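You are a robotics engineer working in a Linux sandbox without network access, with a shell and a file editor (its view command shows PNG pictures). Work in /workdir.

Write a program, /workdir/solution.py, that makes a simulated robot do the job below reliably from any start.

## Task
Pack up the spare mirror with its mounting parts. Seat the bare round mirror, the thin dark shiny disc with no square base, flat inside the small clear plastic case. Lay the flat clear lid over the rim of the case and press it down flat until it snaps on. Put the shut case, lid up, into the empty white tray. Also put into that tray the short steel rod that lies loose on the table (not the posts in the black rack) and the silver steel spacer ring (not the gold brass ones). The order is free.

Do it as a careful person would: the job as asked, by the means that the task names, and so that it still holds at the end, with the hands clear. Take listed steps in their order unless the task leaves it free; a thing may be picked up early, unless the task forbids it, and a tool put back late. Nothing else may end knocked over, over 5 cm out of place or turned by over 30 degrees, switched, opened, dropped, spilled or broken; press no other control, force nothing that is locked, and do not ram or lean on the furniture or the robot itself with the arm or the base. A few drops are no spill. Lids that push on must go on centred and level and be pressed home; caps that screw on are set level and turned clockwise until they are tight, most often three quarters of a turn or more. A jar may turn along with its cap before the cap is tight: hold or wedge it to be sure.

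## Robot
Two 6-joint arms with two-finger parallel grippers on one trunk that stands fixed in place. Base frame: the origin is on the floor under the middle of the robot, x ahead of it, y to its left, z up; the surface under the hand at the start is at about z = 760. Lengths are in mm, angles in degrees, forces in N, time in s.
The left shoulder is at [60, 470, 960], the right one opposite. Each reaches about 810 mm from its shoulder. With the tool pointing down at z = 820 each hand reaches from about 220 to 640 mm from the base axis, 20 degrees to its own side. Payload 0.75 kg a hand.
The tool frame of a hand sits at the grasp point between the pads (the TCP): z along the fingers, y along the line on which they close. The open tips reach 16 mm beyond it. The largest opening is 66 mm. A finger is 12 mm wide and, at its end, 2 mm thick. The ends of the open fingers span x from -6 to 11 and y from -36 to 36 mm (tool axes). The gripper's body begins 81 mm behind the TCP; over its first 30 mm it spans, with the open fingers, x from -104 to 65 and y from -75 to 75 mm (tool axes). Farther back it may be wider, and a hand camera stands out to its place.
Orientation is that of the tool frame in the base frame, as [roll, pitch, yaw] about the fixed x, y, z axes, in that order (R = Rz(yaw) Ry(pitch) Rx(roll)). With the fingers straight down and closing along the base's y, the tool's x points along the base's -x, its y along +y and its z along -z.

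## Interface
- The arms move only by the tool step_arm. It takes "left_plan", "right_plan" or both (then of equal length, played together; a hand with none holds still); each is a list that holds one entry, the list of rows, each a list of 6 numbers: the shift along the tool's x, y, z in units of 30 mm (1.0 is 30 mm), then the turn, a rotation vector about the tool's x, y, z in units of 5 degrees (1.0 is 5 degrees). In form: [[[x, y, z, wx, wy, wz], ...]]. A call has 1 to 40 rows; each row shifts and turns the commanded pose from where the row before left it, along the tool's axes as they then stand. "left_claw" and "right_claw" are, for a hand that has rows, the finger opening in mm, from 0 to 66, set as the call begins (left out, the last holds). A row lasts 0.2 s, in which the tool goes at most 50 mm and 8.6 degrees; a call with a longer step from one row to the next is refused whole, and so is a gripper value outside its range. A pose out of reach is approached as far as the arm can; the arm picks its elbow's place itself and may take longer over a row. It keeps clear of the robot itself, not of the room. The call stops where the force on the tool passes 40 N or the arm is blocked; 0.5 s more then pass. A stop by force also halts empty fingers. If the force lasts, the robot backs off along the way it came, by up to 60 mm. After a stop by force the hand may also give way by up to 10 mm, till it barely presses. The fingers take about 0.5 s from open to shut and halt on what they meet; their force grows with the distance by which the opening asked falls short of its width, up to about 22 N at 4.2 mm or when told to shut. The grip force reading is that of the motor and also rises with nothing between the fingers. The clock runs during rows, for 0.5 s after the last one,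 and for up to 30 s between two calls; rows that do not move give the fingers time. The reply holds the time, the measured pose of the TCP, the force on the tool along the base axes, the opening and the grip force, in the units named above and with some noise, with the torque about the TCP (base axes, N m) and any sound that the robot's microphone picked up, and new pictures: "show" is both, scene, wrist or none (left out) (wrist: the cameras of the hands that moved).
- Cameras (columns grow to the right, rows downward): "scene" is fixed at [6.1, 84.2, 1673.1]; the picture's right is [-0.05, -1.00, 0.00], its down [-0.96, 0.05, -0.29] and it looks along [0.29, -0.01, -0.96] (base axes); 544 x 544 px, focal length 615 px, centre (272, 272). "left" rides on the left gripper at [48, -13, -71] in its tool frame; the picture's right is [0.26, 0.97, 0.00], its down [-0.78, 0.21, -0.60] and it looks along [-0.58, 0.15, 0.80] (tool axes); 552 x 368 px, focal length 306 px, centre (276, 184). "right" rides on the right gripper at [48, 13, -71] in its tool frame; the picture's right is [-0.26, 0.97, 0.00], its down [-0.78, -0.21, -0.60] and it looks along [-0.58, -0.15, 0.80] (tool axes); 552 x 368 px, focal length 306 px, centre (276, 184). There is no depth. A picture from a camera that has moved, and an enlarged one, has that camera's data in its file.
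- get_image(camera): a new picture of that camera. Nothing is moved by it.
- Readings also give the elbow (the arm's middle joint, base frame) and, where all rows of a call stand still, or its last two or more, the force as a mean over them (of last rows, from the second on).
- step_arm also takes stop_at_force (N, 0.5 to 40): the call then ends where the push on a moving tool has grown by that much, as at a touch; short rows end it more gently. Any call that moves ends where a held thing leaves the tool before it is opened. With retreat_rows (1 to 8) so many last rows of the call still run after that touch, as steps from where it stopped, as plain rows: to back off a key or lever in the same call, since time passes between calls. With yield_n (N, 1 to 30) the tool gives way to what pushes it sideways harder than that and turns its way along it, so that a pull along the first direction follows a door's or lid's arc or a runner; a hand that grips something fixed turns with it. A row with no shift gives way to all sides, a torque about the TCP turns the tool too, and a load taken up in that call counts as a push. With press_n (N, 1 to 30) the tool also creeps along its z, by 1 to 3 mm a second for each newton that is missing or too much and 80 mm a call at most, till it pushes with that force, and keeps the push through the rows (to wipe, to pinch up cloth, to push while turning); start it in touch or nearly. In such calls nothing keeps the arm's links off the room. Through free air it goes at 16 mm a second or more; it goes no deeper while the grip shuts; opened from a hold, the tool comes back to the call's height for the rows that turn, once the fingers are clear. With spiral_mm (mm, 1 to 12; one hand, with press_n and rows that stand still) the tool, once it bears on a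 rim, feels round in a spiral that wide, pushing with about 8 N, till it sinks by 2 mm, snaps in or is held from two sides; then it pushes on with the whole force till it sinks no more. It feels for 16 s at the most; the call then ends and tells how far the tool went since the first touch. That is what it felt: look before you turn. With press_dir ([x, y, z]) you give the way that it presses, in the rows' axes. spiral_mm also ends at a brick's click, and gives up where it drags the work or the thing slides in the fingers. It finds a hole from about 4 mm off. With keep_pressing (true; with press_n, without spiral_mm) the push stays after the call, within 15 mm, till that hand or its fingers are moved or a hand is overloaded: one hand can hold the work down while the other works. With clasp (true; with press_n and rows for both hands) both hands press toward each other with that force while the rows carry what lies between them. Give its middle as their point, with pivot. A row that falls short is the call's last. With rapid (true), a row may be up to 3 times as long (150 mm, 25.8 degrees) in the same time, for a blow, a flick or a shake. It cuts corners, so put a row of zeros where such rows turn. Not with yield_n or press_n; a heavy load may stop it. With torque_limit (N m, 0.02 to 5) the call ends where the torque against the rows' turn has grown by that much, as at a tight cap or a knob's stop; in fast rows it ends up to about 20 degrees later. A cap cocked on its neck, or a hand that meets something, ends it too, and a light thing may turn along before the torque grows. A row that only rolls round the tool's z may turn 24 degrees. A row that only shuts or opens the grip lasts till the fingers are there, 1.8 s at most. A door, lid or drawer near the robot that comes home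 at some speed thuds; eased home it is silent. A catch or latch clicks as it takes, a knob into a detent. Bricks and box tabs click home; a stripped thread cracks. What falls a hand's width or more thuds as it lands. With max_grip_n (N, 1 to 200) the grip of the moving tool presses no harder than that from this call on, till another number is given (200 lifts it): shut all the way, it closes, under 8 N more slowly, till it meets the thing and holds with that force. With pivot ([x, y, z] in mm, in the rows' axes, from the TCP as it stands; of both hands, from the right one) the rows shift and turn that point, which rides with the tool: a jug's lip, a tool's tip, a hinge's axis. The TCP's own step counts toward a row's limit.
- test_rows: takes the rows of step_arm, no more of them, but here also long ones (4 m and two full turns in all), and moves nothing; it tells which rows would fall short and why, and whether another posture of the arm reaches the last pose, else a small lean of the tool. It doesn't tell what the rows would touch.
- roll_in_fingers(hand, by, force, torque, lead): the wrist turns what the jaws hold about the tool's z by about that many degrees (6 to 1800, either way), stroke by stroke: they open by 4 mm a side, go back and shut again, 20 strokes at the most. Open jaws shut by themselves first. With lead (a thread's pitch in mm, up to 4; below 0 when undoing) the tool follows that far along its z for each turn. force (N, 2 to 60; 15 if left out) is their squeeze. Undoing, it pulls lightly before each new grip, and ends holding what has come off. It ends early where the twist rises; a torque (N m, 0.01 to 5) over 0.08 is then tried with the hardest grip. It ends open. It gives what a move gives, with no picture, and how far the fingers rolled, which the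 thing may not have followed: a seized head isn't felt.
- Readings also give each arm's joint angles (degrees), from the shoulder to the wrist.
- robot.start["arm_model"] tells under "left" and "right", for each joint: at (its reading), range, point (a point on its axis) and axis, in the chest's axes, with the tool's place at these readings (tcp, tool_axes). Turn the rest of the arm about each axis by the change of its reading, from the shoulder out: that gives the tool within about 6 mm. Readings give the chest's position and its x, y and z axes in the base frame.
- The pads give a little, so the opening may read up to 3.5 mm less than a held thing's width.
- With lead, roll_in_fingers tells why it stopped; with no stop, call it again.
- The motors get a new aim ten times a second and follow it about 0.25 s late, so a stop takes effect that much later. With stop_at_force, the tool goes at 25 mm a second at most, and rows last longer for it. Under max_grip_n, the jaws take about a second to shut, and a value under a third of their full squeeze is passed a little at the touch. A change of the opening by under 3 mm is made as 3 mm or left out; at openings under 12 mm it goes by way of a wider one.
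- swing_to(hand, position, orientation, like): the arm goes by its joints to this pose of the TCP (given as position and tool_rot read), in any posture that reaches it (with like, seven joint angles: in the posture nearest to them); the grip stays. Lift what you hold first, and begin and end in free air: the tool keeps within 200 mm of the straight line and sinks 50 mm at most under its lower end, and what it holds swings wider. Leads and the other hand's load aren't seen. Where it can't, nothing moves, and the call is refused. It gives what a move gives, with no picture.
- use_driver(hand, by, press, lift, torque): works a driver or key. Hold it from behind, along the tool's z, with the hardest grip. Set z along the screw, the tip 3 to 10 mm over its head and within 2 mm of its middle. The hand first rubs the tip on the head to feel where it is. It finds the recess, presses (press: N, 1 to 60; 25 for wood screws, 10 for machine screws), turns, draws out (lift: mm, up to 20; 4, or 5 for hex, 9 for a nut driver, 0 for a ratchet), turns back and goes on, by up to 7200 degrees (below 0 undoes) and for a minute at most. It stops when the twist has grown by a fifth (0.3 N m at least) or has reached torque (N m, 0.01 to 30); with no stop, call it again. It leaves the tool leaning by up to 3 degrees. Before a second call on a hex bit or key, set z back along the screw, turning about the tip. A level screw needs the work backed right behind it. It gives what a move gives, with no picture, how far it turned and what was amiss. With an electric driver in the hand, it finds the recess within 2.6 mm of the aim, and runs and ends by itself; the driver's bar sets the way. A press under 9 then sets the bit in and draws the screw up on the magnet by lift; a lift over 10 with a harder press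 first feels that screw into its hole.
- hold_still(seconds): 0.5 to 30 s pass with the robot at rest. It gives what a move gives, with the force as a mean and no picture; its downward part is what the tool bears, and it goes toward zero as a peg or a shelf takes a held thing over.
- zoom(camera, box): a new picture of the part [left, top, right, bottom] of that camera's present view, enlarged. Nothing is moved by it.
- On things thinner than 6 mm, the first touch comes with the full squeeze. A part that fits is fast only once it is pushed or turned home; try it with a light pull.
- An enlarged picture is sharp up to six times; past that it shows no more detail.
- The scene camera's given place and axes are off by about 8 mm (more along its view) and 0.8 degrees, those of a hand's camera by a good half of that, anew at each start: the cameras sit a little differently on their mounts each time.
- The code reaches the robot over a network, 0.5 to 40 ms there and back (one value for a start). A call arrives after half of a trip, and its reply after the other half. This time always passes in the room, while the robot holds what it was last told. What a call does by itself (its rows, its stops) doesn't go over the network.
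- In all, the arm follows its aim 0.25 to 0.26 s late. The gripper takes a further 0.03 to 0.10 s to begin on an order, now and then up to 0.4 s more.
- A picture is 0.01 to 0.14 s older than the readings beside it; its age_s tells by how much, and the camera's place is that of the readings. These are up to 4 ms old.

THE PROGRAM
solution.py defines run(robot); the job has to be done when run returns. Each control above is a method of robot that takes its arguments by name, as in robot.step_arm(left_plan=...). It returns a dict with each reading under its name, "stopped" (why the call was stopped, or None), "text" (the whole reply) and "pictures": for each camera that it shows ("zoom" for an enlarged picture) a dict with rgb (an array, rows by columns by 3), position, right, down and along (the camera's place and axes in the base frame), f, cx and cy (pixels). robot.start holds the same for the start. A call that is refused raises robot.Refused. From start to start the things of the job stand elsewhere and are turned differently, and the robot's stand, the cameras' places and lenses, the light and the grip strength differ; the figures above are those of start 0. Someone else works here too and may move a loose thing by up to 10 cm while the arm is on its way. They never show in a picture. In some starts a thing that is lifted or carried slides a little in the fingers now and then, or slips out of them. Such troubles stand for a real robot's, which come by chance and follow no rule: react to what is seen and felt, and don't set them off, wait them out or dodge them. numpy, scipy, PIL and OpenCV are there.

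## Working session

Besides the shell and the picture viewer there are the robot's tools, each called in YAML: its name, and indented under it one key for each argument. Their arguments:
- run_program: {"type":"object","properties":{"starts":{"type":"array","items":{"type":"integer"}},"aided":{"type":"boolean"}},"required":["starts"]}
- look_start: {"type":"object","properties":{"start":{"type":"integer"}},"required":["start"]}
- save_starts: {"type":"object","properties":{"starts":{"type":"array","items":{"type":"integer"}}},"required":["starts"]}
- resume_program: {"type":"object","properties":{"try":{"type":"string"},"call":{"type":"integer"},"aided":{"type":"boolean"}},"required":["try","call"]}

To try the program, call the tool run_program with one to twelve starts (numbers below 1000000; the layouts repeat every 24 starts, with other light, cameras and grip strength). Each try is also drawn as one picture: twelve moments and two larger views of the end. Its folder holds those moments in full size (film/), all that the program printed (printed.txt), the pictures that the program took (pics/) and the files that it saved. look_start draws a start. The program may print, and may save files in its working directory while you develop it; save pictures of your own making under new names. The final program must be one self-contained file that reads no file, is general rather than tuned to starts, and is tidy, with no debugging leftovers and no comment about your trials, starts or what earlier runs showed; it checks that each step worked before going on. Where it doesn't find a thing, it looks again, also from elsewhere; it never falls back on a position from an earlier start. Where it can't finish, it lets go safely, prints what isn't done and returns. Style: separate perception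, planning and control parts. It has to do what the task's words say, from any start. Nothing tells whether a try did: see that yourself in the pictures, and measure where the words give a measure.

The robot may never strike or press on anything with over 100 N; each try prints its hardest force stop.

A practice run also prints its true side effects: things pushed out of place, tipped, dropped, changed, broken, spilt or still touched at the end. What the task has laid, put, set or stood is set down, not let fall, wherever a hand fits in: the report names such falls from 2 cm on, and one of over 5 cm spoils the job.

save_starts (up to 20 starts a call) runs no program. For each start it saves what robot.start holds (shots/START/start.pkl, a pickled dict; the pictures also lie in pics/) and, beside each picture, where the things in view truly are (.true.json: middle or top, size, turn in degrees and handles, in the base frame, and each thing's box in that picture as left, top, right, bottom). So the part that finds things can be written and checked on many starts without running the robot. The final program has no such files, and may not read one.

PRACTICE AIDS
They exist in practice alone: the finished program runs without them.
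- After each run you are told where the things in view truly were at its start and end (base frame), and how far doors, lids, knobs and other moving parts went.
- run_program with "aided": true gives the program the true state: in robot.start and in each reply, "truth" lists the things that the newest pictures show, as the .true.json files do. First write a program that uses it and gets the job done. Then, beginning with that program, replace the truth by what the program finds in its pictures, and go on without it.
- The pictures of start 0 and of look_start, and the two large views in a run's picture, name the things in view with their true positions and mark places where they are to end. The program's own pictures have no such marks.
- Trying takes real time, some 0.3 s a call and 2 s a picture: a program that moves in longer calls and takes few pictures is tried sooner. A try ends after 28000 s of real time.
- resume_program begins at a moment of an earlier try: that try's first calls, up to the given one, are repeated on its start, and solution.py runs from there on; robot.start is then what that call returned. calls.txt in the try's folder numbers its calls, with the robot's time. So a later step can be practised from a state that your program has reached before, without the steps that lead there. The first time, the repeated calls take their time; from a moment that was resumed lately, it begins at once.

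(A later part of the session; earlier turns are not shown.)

```bash
cd /workdir && for s in 144 143; do echo $s; sed -n '/PLAN case -> tray/,$p' runs/034_start$s/trace.txt | grep -v "{}" | cut -c1-170 | head -60; done; grep -c "seat False" runs/034*/trace.txt | tr '\n' ' '
```

```text
144
#97 PLAN case -> tray left cost 1.1
#101   l sees case: (277.2,3.7,759.9 y-179.8 t0.0) moved 0.1 s0.99 v1.00 hand (266.6,10.5,796.6 y0.6 t1.8) 
#103   l sees case: (277.3,3.5,759.9 y-179.6 t0.0) moved 0.2 s0.98 v0.98 hand (276.4,5.6,783.9 y0.0 t0.9) 
#107   lowered 4>4.3/5N 4>3.3/-6N 2>1.5/4N 0>-2.2/4N off [ 0.6 -0.  -2.2 -0.1  0.  -0.1]
#108   grip w49.7
#110   held case (-1.2,0.0,-3.8 y180.0 t0.2) w49.7 
#112   held case (-1.2,-0.0,-3.8 y180.0 t0.2) w49.7 
#112   l sees tray: (355.7,301.9,760.0 y3.3 t0.0) kept 0.0 s1.00 v1.00 hand (325.8,288.2,807.2 y3.2 t1.2) 
#115   held case (-1.2,-0.0,-3.8 y180.0 t0.2) w49.7 
#115   is_gone tray False
#119   lowered 4>4.6/7N 2>1.8/5N 0>-0.2/6N off [-1.4  1.4 -0.2  0.2  0.3  0.3]
#122   l sees case: (382.6,309.5,763.8 y-176.6 t0.0) moved 0.8 s1.00 v1.00 hand (370.5,306.1,810.7 y3.5 t0.5) 
#122 PLAN spacer ring -> tray left cost 0.0
#124   l sees spacer ring: (230.4,109.0,760.0 y0.0 t0.0) moved 0.5 s1.00 v1.00 hand (230.6,113.5,800.2 y-0.1 t1.0) 
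#126   l sees spacer ring: (230.2,109.0,759.9 y0.0 t0.0) moved 0.1 s0.92 v1.00 hand (230.1,109.8,775.7 y0.2 t0.4) 
#129   lowered 4>4.1/5N 2>2.0/5N 0>-0.6/6N off [-0.2 -0.1 -0.6 -0.   0.   0.4]
#130   grip w24.1
#132   held spacer ring (-0.3,0.0,-2.6 y-0.0 t0.2) w24.1 
#134   held spacer ring (-0.3,0.0,-2.6 y-0.0 t0.2) w24.1 
#134   l sees tray: (355.7,301.9,760.0 y3.3 t0.0) kept 0.0 s1.00 v1.00 hand (317.7,278.4,805.0 y3.2 t1.5) 
#137   held spacer ring (-0.3,0.0,-2.6 y-0.0 t0.2) w24.1 UNLOCATED
#137   is_gone tray False
#143   lowered 4>4.7/6N 2>1.3/5N 1>0.9/4N 0>0.2/9N 0>0.1/11N off [-0.1  0.7  0.1  0.2 -0.  -0.1]
#146   l sees spacer ring: (316.4,283.5,763.8 y3.2 t0.0) moved 0.4 s0.90 v1.00 hand (316.9,280.5,810.4 y3.5 t0.8) 
#146 PLAN rod -> tray left cost 3.7
#148   l sees rod: (361.4,171.8,759.9 y1.3 t0.0) moved 0.1 s0.99 v1.00 hand (356.0,173.4,801.9 y1.3 t0.6) 
#150   l sees rod: (361.3,171.9,759.9 y1.5 t0.0) moved 0.1 s0.98 v1.00 hand (362.2,171.4,779.1 y1.4 t0.4) 
#153   lowered 4>3.9/5N 2>0.7/5N 0>-2.2/4N off [-1.3 -0.2 -2.2  0.   0.3  0. ]
#154   grip w11.5
#156   held rod (1.2,0.0,-0.5 y0.0 t0.3) w11.5 
#158   held rod (1.2,0.0,-0.5 y0.0 t0.3) w11.5 
#158   l sees tray: (355.7,301.9,760.0 y3.3 t0.0) kept 0.0 s1.00 v1.00 hand (303.3,318.8,804.2 y3.0 t1.0) 
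#161   held rod (1.2,0.0,-0.5 y0.0 t0.3) w11.5 
#161   is_gone tray False
#166   lowered 4>4.1/6N 2>2.3/10N 0>2.1/18N off [ 0.3 -0.2  2.1  0.  -0.1  0.2]
#169   l sees rod: (313.8,325.8,763.8 y4.3 t0.0) moved 3.6 s1.00 v1.00 hand (309.7,320.7,807.5 y3.6 t0.1) 
#179   spot tray: (356.6,296.5,760.1 y3.4 t0.0) s1.00
#179   spot case: (383.0,306.6,763.8 y-176.5 t0.0) s1.00
#179   spot lid: (382.9,305.8,784.1 y3.7 t0.0) s1.00
#179   spot rod: (316.1,327.1,763.9 y4.5 t0.0) s1.00
#179   spot spacer ring: (317.3,279.6,763.8 y3.3 t0.0) s0.86
#179   spot mirror: (384.5,308.1,767.8 y93.7 t0.0) s1.00
#179 !! the job is done
143
#114 PLAN case -> tray left cost 1.3
#118   l sees case: (274.3,-1.3,759.9 y179.7 t0.0) moved 0.2 s0.96 v1.00 hand (261.6,5.3,793.6 y-0.1 t2.3) 
#120   l sees case: (274.5,-1.3,759.9 y-179.9 t0.0) moved 0.2 s0.94 v0.97 hand (275.1,1.1,784.5 y-0.3 t0.4) 
#124   lowered 4>4.2/4N 2>2.9/6N 2>2.2/5N 0>-1.3/4N off [-1.2  1.  -1.3 -0.2  0.1 -0.2]
#125   grip w49.3
#127   held case (1.2,0.0,-5.4 y180.0 t0.1) w49.3 
#129   held case (1.2,0.0,-5.4 y180.0 t0.1) w49.3 
#129   l sees tray: (308.6,185.3,760.0 y28.4 t0.0) kept 0.0 s0.91 v1.00 hand (279.5,181.9,809.9 y-61.8 t1.0) 
#132   held case (1.2,0.0,-5.4 y180.0 t0.1) w49.3 
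#132   is_gone tray False
#137   lowered 4>5.1/7N 4>3.5/3N 2>1.5/5N 0>0.2/5N off [-0.8 -1.1  0.2 -0.1  0.3 -0. ]
#140   l sees case: (283.8,170.4,763.8 y118.5 t0.0) moved 0.8 s0.99 v1.00 hand (277.7,183.2,810.8 y-62.1 t0.5) 
#140 PLAN spacer ring -> tray left cost 0.0
#142   l sees spacer ring: (288.4,54.5,760.0 y0.0 t0.0) moved 0.1 s1.00 v1.00 hand (287.3,56.9,801.5 y-0.1 t0.8) 
#144   l sees spacer ring: (288.2,54.5,759.9 y0.0 t0.0) moved 0.1 s0.96 v1.00 hand (288.8,54.6,775.9 y0.6 t0.2) 
#148   lowered 4>2.7/4N 2>2.8/5N 2>0.5/3N 0>0.3/4N off [ 1.1  0.   0.3 -0.2  0.1 -0.3]
#149   grip w24.1
#151   held spacer ring (-2.8,0.0,-3.4 y0.0 t0.3) w24.1 
#153   held spacer ring (-2.8,-0.0,-3.4 y0.0 t0.3) w24.1 
#153   l sees tray: (308.6,185.3,760.0 y28.4 t0.0) kept 0.0 s0.91 v1.00 hand (266.1,166.0,808.0 y28.3 t0.8) 
#156   held spacer ring (-2.8,-0.0,-3.4 y-0.0 t0.3) w24.1 
#156   is_gone tray False
#162   lowered 4>5.6/5N 4>3.8/3N 2>1.8/5N 0>0.8/4N 0>-0.2/6N off [ 0.2  0.4 -0.2  0.2 -0.2 -0. ]
#165   l sees spacer ring: (338.0,182.3,763.8 y28.3 t0.0) moved 0.2 s0.84 v1.00 hand (339.8,181.3,807.3 y27.7 t0.3) 
#165 PLAN rod -> tray left cost 13.6
#167   l sees rod: (436.2,25.6,759.9 y113.3 t0.0) moved 0.2 s0.99 v1.00 hand (432.3,31.5,801.5 y-66.5 t7.2) 
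#169   l sees rod: (436.1,25.6,759.9 y113.4 t0.0) moved 0.1 s0.96 v1.00 hand (436.6,25.2,776.7 y-66.8 t8.0) 
#174   lowered 4>3.9/5N 4>3.7/2N 2>1.7/3N 2>1.8/5N 0>-1.8/-6N off [ 0.1 -0.1 -1.8  0.  -0.1  0.2]
#175   grip w11.5
#177   held rod (-0.0,0.0,-1.8 y180.0 t8.0) w11.5 
#179   held rod (-0.0,0.0,-1.8 y180.0 t8.0) w11.5 
#179   l sees tray: (308.6,185.3,760.0 y28.4 t0.0) kept 0.0 s0.91 v1.00 hand (364.8,225.1,807.8 y28.6 t8.3) 
#182   held rod (-0.0,0.0,-1.8 y-180.0 t8.0) w11.5 
#182   is_gone tray False
#187   lowered 4>4.0/6N 4>2.8/3N 2>1.6/6N 0>-0.7/7N off [ 0.8  0.6 -0.7 -0.  -0.1  0.4]
#190   l sees rod: (327.8,219.0,763.8 y-148.7 t0.0) moved 2.6 s1.00 v1.00 hand (323.3,218.2,809.3 y28.8 t8.3) 
#199   spot tray: (311.7,184.3,760.1 y27.9 t0.0) s0.94
#199   spot case: (284.5,170.0,763.9 y118.1 t0.0) s0.94
#199   spot lid: (283.2,169.9,784.2 y-61.7 t0.0) s1.00
#199   spot rod: (328.9,219.7,763.9 y-151.0 t0.0) s1.00
#199   spot spacer ring: (338.5,180.8,763.8 y27.9 t0.0) s0.92
#199   spot mirror: (283.1,169.6,767.9 y28.2 t0.0) s1.00
#199 !! the job is done
runs/034_start136/trace.txt:0 runs/034_start137/trace.txt:1 runs/034_start138/trace.txt:0 runs/034_start141/trace.txt:1 runs/034_start143/trace.txt:0 runs/034_start144/trace.txt:0 runs/034_start145/trace.txt:0 runs/034_start146/trace.txt:1 runs/034_start147/trace.txt:0 runs/034_start148/trace.txt:0 runs/034_start149/trace.txt:0 runs/034_start150/trace.txt:0 
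```

```bash
cd /workdir; ls; ls src tools exp; wc -l src/*.py solution.py; cat tools/build.sh; ls runs 2>/dev/null | tail -5
```

```text
__pycache__
exp
pics
runs
shots
solution.py
src
start0
tools
v
exp:
askew.py
ctl.py
deaf.py
dev.py
drop.py
e1.py
e2.py
kin.py
reach.py
stiff.py
wall.py

src:
p0_head.py
p1_view.py
p2_board.py
p3_edges.py
p4_things.py
p5_hand.py
p6_plan.py
p7_arm.py
p8_job.py

tools:
build.sh
cmp.py
drops.py
ed.py
env.py
mont.py
plot.py
see.py
slips.py
summ.py
    81 src/p0_head.py
   138 src/p1_view.py
   141 src/p2_board.py
   105 src/p3_edges.py
   425 src/p4_things.py
   187 src/p5_hand.py
   275 src/p6_plan.py
   196 src/p7_arm.py
   443 src/p8_job.py
  2086 solution.py
  4077 total
#!/bin/bash
# build.sh extra.py...: solution.py = src + extras
cd /workdir; cat src/p*.py "$@" > solution.py; python3 -m py_compile solution.py && wc -l solution.py
034_start146
034_start147
034_start148
034_start149
034_start150
```

```bash
cd /workdir; cat src/p0_head.py src/p6_plan.py src/p7_arm.py
```

```text
"""Pack the spare mirror in its case and put case, rod and spacer ring into the tray.

Lengths are in mm and angles in radians unless a name or comment says otherwise.
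"""
import copy
import itertools
from collections import Counter
from dataclasses import dataclass, replace

import cv2
import numpy as np
from scipy import ndimage
from scipy.spatial import cKDTree
from scipy.spatial.transform import Rotation

TABLE = 760.0
TRUNK_FRONT, TRUNK_TOP = 188.0, 840.0  # the robot's trunk, with a margin in x, next to the table
HOLE_PITCH = 25.0
TILE = 290.0  # stretch of table in one enlargement
DEG = np.pi / 180


# --------------------------------------------------------------------------------------
# Geometry
# --------------------------------------------------------------------------------------

def rot(vector):
    return Rotation.from_rotvec(vector).as_matrix()


def rotvec(matrix):
    return Rotation.from_matrix(matrix).as_rotvec()


def rot_z(angle):
    c, s = np.cos(angle), np.sin(angle)
    return np.array([[c, -s, 0], [s, c, 0], [0, 0, 1.0]])


def pose(rotation, position):
    out = np.eye(4)
    out[:3, :3], out[:3, 3] = rotation, position
    return out


def inverse(p):
    return pose(p[:3, :3].T, -p[:3, :3].T @ p[:3, 3])


def apply(p, points):
    return np.asarray(points, float) @ p[:3, :3].T + p[:3, 3]


def nudged(p, twist):
    """The pose shifted by twist[:3] and turned in place by twist[3:], both in outer axes."""
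    return pose(rot(twist[3:]) @ p[:3, :3], p[:3, 3] + twist[:3])


def twist_between(a, b):
    return np.r_[b[:3, 3] - a[:3, 3], rotvec(b[:3, :3] @ a[:3, :3].T)]


def heading(p):
    return np.arctan2(p[..., 1, 0], p[..., 0, 0])


def raised(p, height):
    return nudged(p, np.array([0, 0, height, 0, 0, 0.0]))


def wrap(angle, period=2 * np.pi):
    return (angle + period / 2) % period - period / 2


def at_height(xy, z):
    xy = np.asarray(xy, float)
    return np.concatenate([xy, np.full(xy.shape[:-1] + (1,), float(z))], -1)


class Trouble(Exception):
    """A step did not work out as planned."""


# --------------------------------------------------------------------------------------
# Planning: which arm takes a thing, how, and where exactly it goes
# --------------------------------------------------------------------------------------

@dataclass(frozen=True)
class Grip:
    """A way to hold a kind of thing."""
    tip: float  # height of the fingertips over its foot
    opening: float  # on the way down to it
    release: float  # on letting go
    force: float
    back: float = 0.0  # how far the hand stands back from the middle
    turn: float = 0.0  # zero where the fingers close across its width
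    cost: float = 0.0


# The hand camera has to see both ends of the lid. A rod along a wall is taken by its ends.
GRIPS = {MIRROR: [Grip(1.8, 42, 33, 15)], SPACER: [Grip(3.5, 42, 34, 20)],
         LID: [Grip(2.4, 66, 64, 12, back=7)], CASE: [Grip(7.0, 66, 60, 14)],
         ROD: [Grip(3.0, 30, 22, 20)] + [Grip(3.0, 66, 60, 20, back, 90 * DEG, 20 + abs(back))
                                         for back in (0, 4, -4)]}
LEANS = np.array([0, -8, 8, -16]) * DEG  # about the line on which the fingers close
LID_REST = 20.3  # the foot of a lid that lies on the case, over that of the case
CARRY = TABLE + 40  # underside of a carried thing: over all else, yet low in case it slips
STRAY = 100.0  # how far someone may have moved a thing
SHARED = 562.0  # within this of both shoulders, either arm works with ease
EASY = 12.0  # a plan that costs more is worth a detour by way of the shared zone


@dataclass(frozen=True, eq=False)
class Plan:
    side: str
    grasp: np.ndarray  # the hand's pose in the thing's frame
    cost: float


def penalty(value, soft, hard, weight):
    """Nothing up to `soft`, rising to `weight` at `hard`, and infinite beyond."""
    share = np.maximum((value - soft) / (hard - soft), 0)
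    return np.where(share > 1, np.inf, weight * share ** 2)


def spread(poses, points):
    return np.einsum("nij,pj->npi", poses[:, :3, :3], points) + poses[:, None, :3, 3]


def finger_points(opening):
    """Points on the fingers, and on the line along which their tips close."""
    sections = np.array([finger_section(opening, side, height)
                         for side in (-1, 1) for height in range(0, 29, 4)])
    outlines = np.concatenate([sections, (sections + np.roll(sections, 1, 1)) / 2])
    return np.vstack([*outlines, [(0, y, 0) for y in np.arange(-opening / 2, opening / 2, 2)]])


def clearance(points, obstacles):
    """How near each set of points comes to the things, or their walls, that reach up to it."""
    least = np.full(len(points), 50.0)
    for other in obstacles:
        gap, share = other.distance(points[..., :2]), (points[..., 2] - other.foot) / other.kind.height
        if other.kind in WALL:
            gap = np.maximum(gap, -gap - WALL[other.kind] - TAPER[other.kind] * (1 - share))
        least = np.minimum(least, np.where(share < 1.1, gap, 50).min(1))
    return least


def is_in(thing, container):
    """True if a thing's whole footprint lies within the container."""
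    return bool(container.distance(apply(thing.pose, footprint(thing.kind))[:, :2]).max() < 0)


def riders(kind, things):
    """The kinds of the things that move along with this one, itself included."""
    if kind not in FLOOR or kind not in things:
        return [kind]
    base = things[kind]
    return [other.kind for other in things.values()
            if other is base or (other.foot > base.foot + 1 and base.distance(other.xy) < 0)]


def apart_from(kind, things):
    """The things that stay where they are when this one is moved."""
    return [other for other in things.values() if other.kind not in riders(kind, things)]


def grasps(kind, grip):
    """The hand's poses for a grip: turned about the vertical, and leaning to gain reach."""
    turns = grip.turn + np.arange(0, 360, 15 if kind.round else 180) * DEG
    return np.array([pose(rot_z(turn), (0, 0, grip.tip + 4 * abs(lean)))
                     @ pose(rot([0, lean, 0]), (-grip.back, 0, 0))
                     for turn in turns for lean in LEANS])


def grip_of(kind, grasp):
    """The grip that goes with this pose of the hand in a thing's frame."""
    return max(GRIPS[kind], key=lambda grip: abs(np.cos(heading(grasp) - grip.turn)))


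class Planner:
    """Weighs hand poses and resting places by reach, view and room."""

    def __init__(self, errors, clutter, front):
        self.errors, self.front = errors, front
        self.chains = {side: error.chain for side, error in errors.items()}
        self.clutter = cKDTree(np.vstack([clutter, [(1e4, 0)]]))

    def _crowding(self, points, reach):
        """The share of each set of points that is near things which are not of the job."""
        return np.mean(self.clutter.query(points[..., :2], distance_upper_bound=reach)[0] < reach, 1)

    def reaches(self, side, hand):
        """True if the arm can take up this pose down at the table, and rise from it."""
        joints = self.errors[side].joints_for(hand)
        return (joints is not None and self.errors[side].joints_for(raised(hand, 45)) is not None
                and apply(self.chains[side].forward(joints)[0], KNUCKLES)[:, 0].min() > TRUNK_FRONT)

    def _ranked(self, side, hands, costs, count):
        """The indices of the cheapest hand poses that the arm reaches."""
        order = np.argsort(costs, kind="stable")[:60]
        return list(itertools.islice(
            (k for k in order if np.isfinite(costs[k]) and self.reaches(side, hands[k])), count))

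    def hand_cost(self, side, hands, opening, obstacles):
        chain = self.chains[side]
        wrist = spread(hands, chain.wrist[None])[:, 0] - chain.shoulder
        reach = np.linalg.norm(wrist, axis=1)
        roll = wrap(heading(hands) - np.arctan2(wrist[:, 1], wrist[:, 0]))
        cost = (penalty(reach, 528, 586, 14) + penalty(-reach, -260, -170, 8)
                + penalty(np.abs(roll), 120 * DEG, 158 * DEG, 4)
                + penalty(np.abs(heading(hands)), 45 * DEG, 181 * DEG, 8)
                + penalty(TRUNK_FRONT - spread(hands, KNUCKLES)[..., 0].min(1), -16, 14, 10)
                + 300 * (1 - hands[:, 2, 2]))
        usable = np.isfinite(cost)
        fingers = spread(hands[usable], finger_points(opening))
        cost[usable] += (penalty(-clearance(fingers, obstacles), -12, -0.5, 8)
                         + 4 * self._crowding(fingers[:, ::9], 18)
                         + 10 * self._crowding(spread(hands[usable], BODY), 25))
        return cost

    def _table_cost(self, kind, poses, obstacles):
        """How badly these poses on the bare table suit a thing."""
        points = spread(poses, footprint(kind))
        cost = (penalty(-clearance(points, obstacles), -25, -3, 6) + 30 * self._crowding(points[:, ::5], 22)
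                + penalty(self.front - points[..., 0].min(1), -40, -12, 4))
        for other in obstacles:
            cost[other.distance(poses[:, :2, 3]) < 0] = np.inf
        return cost

    def goals(self, kind, base, things):
        """Poses at which a thing could be set down on this base, and their costs.

        With no base, they lie on the table where both arms reach.
        """
        turns = np.arange(0, 360, 15 if kind.round else 30 if base is None else 90) * DEG
        obstacles = apart_from(kind, things)
        if base is None:
            frame, places = np.eye(4), at_height(Grid((230, -90), (400, 91), 15).points(), TABLE)
        elif kind is LID:
            seats = [pose(rot_z(turn), (0, 0, LID_REST)) for turn in (0, np.pi)]
            return things[CASE].pose @ seats, np.zeros(2)
        elif base is CASE:
            frame, places = things[CASE].pose, at_height([(0, 0)], FLOOR[CASE])
        else:
            along, across = ((28, 33), (0, 4)) if kind is CASE else ((24, 32, 40), (17, 23, 29))
            places = [(a * x, b * y) for x in along for y in across for a in (-1, 1) for b in (-1, 1)]
            frame, places = things[TRAY].pose, at_height(np.unique(places, axis=0), FLOOR[TRAY])
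        poses = frame @ [pose(rot_z(turn), place) for place in places.reshape(-1, 3) for turn in turns]
        if base is None:
            cost = self._table_cost(kind, poses, obstacles)
            for chain in self.chains.values():
                reach = np.linalg.norm(poses[:, :2, 3] - chain.shoulder[:2], axis=1)
                cost += penalty(reach, 510, SHARED - 8, 3)
        else:
            cost = penalty(-clearance(spread(poses, footprint(kind)), obstacles), -12, -3, 6)
        if base is TRAY:
            ends = (poses[:, :3, 3] - frame[:3, 3]) @ frame[:3, 0]
            for other in obstacles:
                if other.kind in (ROD, SPACER) and kind is not CASE and is_in(other, things[TRAY]):
                    cost += 4 * (ends * apply(inverse(frame), other.pose[:3, 3])[0] < 0)
        best = np.argsort(cost, kind="stable")[:500]
        best = best[np.isfinite(cost[best])]
        return poses[best], cost[best]

    def _best_place(self, side, kind, grasp, poses, cost, things):
        """The best of these poses for a thing that is held like this, and its whole cost."""
        obstacles = [other for other in apart_from(kind, things) if (kind, other.kind) != (LID, CASE)]
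        cost = cost + self.hand_cost(side, poses @ grasp, grip_of(kind, grasp).release, obstacles)
        for k in self._ranked(side, poses @ grasp, cost, 1):
            return poses[k], float(cost[k])
        return None, np.inf

    def best_goal(self, side, kind, grasp, base, things, near=None):
        """Where to set down a thing that is held like this; it rather keeps to the pose `near`."""
        poses, cost = self.goals(kind, base, things)
        if near is not None:
            cost = cost + np.minimum(np.linalg.norm(poses[:, :2, 3] - near[:2, 3], axis=1) / 4
                                     + np.abs(wrap(heading(poses) - heading(near))) / (8 * DEG), 2)
        return self._best_place(side, kind, grasp, poses, cost, things)[0]

    def transfer(self, kind, base, things, avoid=()):
        """The cheapest way to take a thing to this base; its cost is infinite if there is none.

        `avoid` lists hand poses that have been tried in vain.
        """
        thing, best = things[kind], Plan("", np.eye(4), np.inf)
        poses, goal_cost = self.goals(kind, base, things)
        obstacles = [other for other in apart_from(kind, things)
                     if not (other.kind is CASE and kind is LID and thing.foot > TABLE + 10)]
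        for grip, side in itertools.product(GRIPS[kind], self.chains):
            options = grasps(kind, grip)
            hands, leans = thing.pose @ options, np.resize(LEANS, len(options))
            costs = grip.cost + self.hand_cost(side, hands, grip.opening, obstacles)
            for hand in avoid:
                costs += 2.5 * ((np.linalg.norm(hands[:, :2, 3] - hand[:2, 3], axis=1) < 25)
                                & (np.abs(wrap(heading(hands) - heading(hand))) < 40 * DEG))
            for lean in LEANS:
                hopeful = np.where((leans == lean) & (costs < best.cost), costs, np.inf)
                for k in self._ranked(side, hands, hopeful, 1 if kind.round else 2):
                    cost = costs[k] + self._best_place(side, kind, options[k], poses, goal_cost, things)[1]
                    if cost < best.cost:
                        best = Plan(side, options[k], cost)
        return best

    def refuge(self, side, load, grasp, things, astray):
        """A place on the table for a held thing, best out of the range of one that is `astray`."""
        kind = load.kind
        places = at_height(Grid((235, -300), (420, 330), 20).points().reshape(-1, 2), TABLE)
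        poses = np.array([pose(rot_z(load.yaw + turn), place) for place in places for turn in (0, -0.6, 0.6)])
        cost = (self._table_cost(kind, poses, apart_from(kind, things))
                + np.linalg.norm(poses[:, :2, 3] - load.xy, axis=1) / 100)
        if astray is not None:
            cost += np.maximum(STRAY + kind.length / 2 - astray.distance(poses[:, :2, 3]), 0) / 8
        return self._best_place(side, kind, grasp, poses, cost, things)[0]

    def standpoints(self, side, kind, goal, grasp, base, things, view, mount):
        """Poses for a held thing near its goal, from which the camera shows the base past it.

        `view` tells which part of the camera's picture the fingers and the thing leave free.
        """
        offsets = at_height(Grid((-144, -108), (49, 109), 12).points().reshape(-1, 2), 0)
        offsets = offsets @ rot_z(heading(goal @ grasp)).T
        poses = np.array([pose(goal[:3, :3], (*goal[:2, 3], CARRY) + offset) for offset in offsets])
        rim = box_wire(base.kind.length, base.kind.width, base.kind.height, 5, 3.0)
        lengthwise, rim = np.abs(rim[:, 1, 0] - rim[:, 0, 0]) > 0.1, apply(base.pose, rim.mean(1))
        merit = []
        for camera in poses @ grasp @ mount:
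            shown = (view.shows(view.project(rim, camera), 12)
                     & view.shows(view.project(rim - (0, 0, 8), camera)))
            sharpness = shown * (120 / np.linalg.norm(rim - camera[:3, 3], axis=1)) ** 2
            merit.append(min(sharpness[lengthwise].sum(), sharpness[~lengthwise].sum()))
        below = spread(poses, footprint(kind)) * (1, 1, 0) + (0, 0, TABLE)
        cost = (40 / (np.array(merit) + 1) + np.linalg.norm(offsets, axis=1) / 80
                + self.hand_cost(side, poses @ grasp, kind.width, []) / 2
                + 30 * self._crowding(below[:, ::5], 22) + 8 * (below[..., 0].min(1) < self.front + 10))
        cost[below[..., 0].min(1) < TRUNK_FRONT + 5] = np.inf
        if kind is LID:  # what lies under it shows through and blurs its outline
            for other in things.values():
                cost += {LID: 0, CASE: 10}.get(other.kind, 3) * (other.distance(below[..., :2]).min(1) < 8)
        ranked = []
        while len(ranked) < 3 and np.isfinite(cost).any():
            ranked.append(poses[cost.argmin()])
            cost[np.linalg.norm(offsets - offsets[cost.argmin()], axis=1) < 30] = np.inf
        return ranked

    def lookout(self, place):
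        """The side and the pose of a hand that looks over the table from this place, or None."""
        hands = np.array([pose(rot_z(turn), place) for turn in np.arange(-40, 41, 20) * DEG])
        costs = {side: self.hand_cost(side, hands, 66, []) + np.abs(heading(hands)) for side in self.chains}
        side = min(costs, key=lambda side: costs[side].min())
        return (side, hands[costs[side].argmin()]) if np.isfinite(costs[side]).any() else None

    def is_shared(self, thing):
        """True if both arms work on this thing with ease."""
        return all(np.linalg.norm(thing.xy - chain.shoulder[:2]) < SHARED for chain in self.chains.values())


# --------------------------------------------------------------------------------------
# Control: one arm
# --------------------------------------------------------------------------------------

STILL = [0.0] * 6


class Arm:
    """Moves a hand to true poses, against the joints' friction and the readings' errors."""
    FRICTION = DEG * np.array([0.13, 1.2, 0.38, 0.13, 0.22, 0.24])  # a joint trails its aim by this
    STIFFNESS = 1000 * np.array([300, 300, 550, 70, 70, 70])  # N mm for each radian that it gives

    def __init__(self, robot, side):
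        self.robot, self.side = robot, side
        self.chain = Chain(robot.start, side)
        self.error = PoseError(self.chain)
        self.mount = None  # the camera's pose in the hand's frame
        self.held = None  # what the fingers hold, in the hand's frame
        self.slack = np.zeros(6)  # how far each joint's aim leads it now
        self.strain = np.zeros(6)  # and how much farther, where the last move was held up
        self.snapped = False  # whether a snap has been heard since the last grip
        self._read(robot.start)

    def _read(self, reply):
        side = self.side
        turn = Rotation.from_euler("xyz", reply[f"{side}_tool_rot"], degrees=True).as_matrix()
        self.reading = pose(turn, reply[f"{side}_position"]) @ HAND_IN_TOOL
        rough = DEG * np.array(reply[f"{side}_joint angles"])[self.chain.used]
        fine = self.chain.solve(self.reading, rough)
        self.joints = rough if fine is None else fine
        self.opening, self.force = reply[f"{side}_width"], np.array(reply[f"{side}_force"])

    def _step(self, rows, opening=None, **options):
        if opening is not None:
            options[f"{self.side}_claw"] = float(np.clip(opening, 0, 66))
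        try:
            reply = self.robot.step_arm(**{f"{self.side}_plan": [rows]}, **options)
        except self.robot.Refused as refusal:
            raise Trouble(f"the {self.side} arm refused a move: {refusal}") from refusal
        self._read(reply)
        self.snapped |= "snap" in str(reply.get("heard"))
        return reply

    @property
    def pose(self):
        """Where the hand truly is, as far as is known."""
        return nudged(self.reading, self.error.twist(self.joints))

    @property
    def load(self):
        """The held thing, in the base frame."""
        return Thing(self.held.kind, self.pose @ self.held.pose)

    def is_holding(self):
        """True if the fingers stand as far apart as what they are to hold."""
        if self.held is None:
            return False
        endwise = abs(self.held.pose[1, 0]) > 0.7
        return -4.5 < self.opening - (self.held.kind.length if endwise else self.held.kind.width) < 2.5

    def _joints_for(self, target):
        """Joint readings for a pose. Out of reach it is drawn inward, the more the higher it is."""
        inward = np.r_[self.chain.shoulder[:2] - target[:2, 3], 0, 0, 0, 0]
        leeway = max(target[2, 3] - TABLE - 20, 6) / 2 * inward / np.linalg.norm(inward)
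        for share in (0, 0.25, 0.5, 1):
            joints = self.error.joints_for(nudged(target, share * leeway))
            if joints is not None:
                return joints
        raise Trouble(f"the {self.side} arm cannot reach {target[:3, 3].round()}")

    def _line(self, start, end, speed):
        """Joint angles along a straight line of the hand, eased at both ends."""
        a, b = self.chain.forward(start)[0], self.chain.forward(end)[0]
        shift = b[:3, 3] - a[:3, 3]
        size = max(np.linalg.norm(shift) / speed, np.abs(end - start).max() / (7 * DEG))
        errors = self.error.twist(start)[:3], self.error.twist(end)[:3]
        path = []
        for share in (1 - np.cos(np.linspace(0, np.pi, int(1.6 * size) + 3)[1:])) / 2:
            rough = start + share * (end - start)
            bow = (1 - share) * errors[0] + share * errors[1] - self.error.twist(rough)[:3]
            turn = self.chain.forward(rough)[0][:3, :3]
            fine = self.chain.solve(pose(turn, a[:3, 3] + share * shift + bow), rough)
            path.append(fine if fine is not None and self.chain.allows(fine) else rough)
        return path

    def _led(self, path):
        """Aims that lead each joint along the path by its friction, and the last directions."""
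        lead, turned, anchor = self.slack, np.zeros(6), path[0]
        aims = [path[0] + lead]
        for before, after in zip(path, path[1:]):
            moving = np.abs(after - anchor) > 0.03 * DEG
            turned = np.where(moving, np.sign(after - anchor), turned)
            anchor = np.where(moving, after, anchor)
            lead = np.where(moving, turned * self.FRICTION, lead)
            if np.abs(before + lead - aims[-1]).max() > 0.5 * DEG:
                aims.append(before + lead)
            aims.append(after + lead)
        return aims, turned

    def _rows(self, aims):
        """Rows that take the commanded pose through these aims."""
        tools = [self.chain.forward(aim)[0] @ inverse(HAND_IN_TOOL) for aim in aims]
        rows = []
        for start, end in zip(tools, tools[1:]):
            whole = twist_between(start, end)
            count = 1 + int(max(np.linalg.norm(whole[:3]) / 46, np.linalg.norm(whole[3:]) / (8.2 * DEG)))
            for k in range(count):
                step = inverse(nudged(start, whole * k / count)) @ nudged(start, whole * (k + 1) / count)
                rows.append(np.r_[step[:3, 3] / 30, rotvec(step[:3, :3]) / (5 * DEG)].tolist())
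        return rows

    def move(self, *targets, speed=35.0, opening=None):
        """Goes in straight lines through these poses, at up to `speed` mm a row."""
        path = [self.joints]
        for target in targets:
            path += self._line(path[-1], self._joints_for(target), speed)
        aims, turned = self._led(path)
        rows = self._rows(aims)
        for first in range(0, len(rows), 40):
            stopped = self._step(rows[first:first + 40], opening)["stopped"]
            if stopped:
                self.slack = np.zeros(6)
                raise Trouble(f"the {self.side} arm was stopped: {stopped}")
        slack = np.clip(aims[-1] - self.joints, -self.FRICTION, self.FRICTION)
        self.strain = aims[-1] - self.joints - slack
        went = (turned != 0) & (np.abs(self.joints - path[0]) > 0.03 * DEG)
        self.slack = slack + 0.7 * went * (turned * self.FRICTION - slack)

    def lower(self, target):
        """Goes down to a pose in short steps, until it is there or rests on something."""
        pushes = []
        for level in (4.5, 4.5, 2, 2, 0, 0, 0, 0):
            off = self.pose[:3, 3] - target[:3, 3]
            if off[2] < level + 0.6 and np.linalg.norm(off[:2]) < (1.3 if level else 2):
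                continue
            height = np.clip(off[2], 0, level)
            self.move(raised(target, height), speed=5)
            pushes.append(self.force[2])
            lag = self.pose[2, 3] - target[2, 3] - height
            if lag > 0.7 and pushes[-1] > np.clip(pushes[0], 3, 15) + 7:
                aim = self.joints + self.slack
                self._step(self._rows([aim + self.strain, aim]))
                self.strain = np.zeros(6)
                return
        if np.linalg.norm(self.pose[:3, 3] - target[:3, 3]) > 5:
            raise Trouble(f"the {self.side} hand does not get down to {target[:3, 3].round()}")

    def rise(self, height, speed=15):
        """Goes straight up until the fingertips are about this high."""
        for _ in range(3):
            if self.pose[2, 3] < height - 5:
                self.move(raised(self.pose, height - self.pose[2, 3]), speed=speed)

    def open(self, opening):
        self._step([STILL] * 3, opening)
        self.held = None

    def grip(self, force):
        self._step([STILL] * 6, 0, max_grip_n=force)
        self.snapped = False

    def press(self, forces):
        """Presses straight down with these forces in turn until something snaps; then eases off.

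        The joints give unequally, so each is led by its own share of the load. Else the hand
        would also push outward.
        """
        rest, levers = self.joints, -self.chain.forward(self.joints)[1][2]
        lead = np.where(np.abs(levers) > 50, np.sign(levers) * self.FRICTION, self.slack)
        aims = [rest + self.slack + self.strain]
        for force in forces:
            aims.append(rest + lead + force * levers / self.STIFFNESS)
            stopped = self._step(self._rows(aims[-2:]) + [STILL])["stopped"]
            if stopped or self.snapped:
                break
        self._step([STILL] if stopped else self._rows([aims[-1], (aims[-1] + rest) / 2, rest]))
        self.slack = self.strain = np.zeros(6)

    def look(self, board):
        """A picture of the hand camera, which also tells where the hand truly is.

        Returns None until the camera has seen its own fingers and the table's holes.
        """
        view = View(self._step([STILL], show="wrist")["pictures"][self.side])
        if self.mount is None:
            self.mount = find_mount(view, inverse(self.reading) @ view.pose, self.opening)
        if self.mount is None:
            return None
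        view.pose = self.pose @ self.mount
        mask_fingers(view, self.mount, self.opening)
        if board.locate(view, min(14, 2 + self.error.doubt(self.joints))):
            self.error.add(self.joints, view.pose @ inverse(self.mount))
            view.pose = self.pose @ self.mount
        return view if self.error.fixes else None
```

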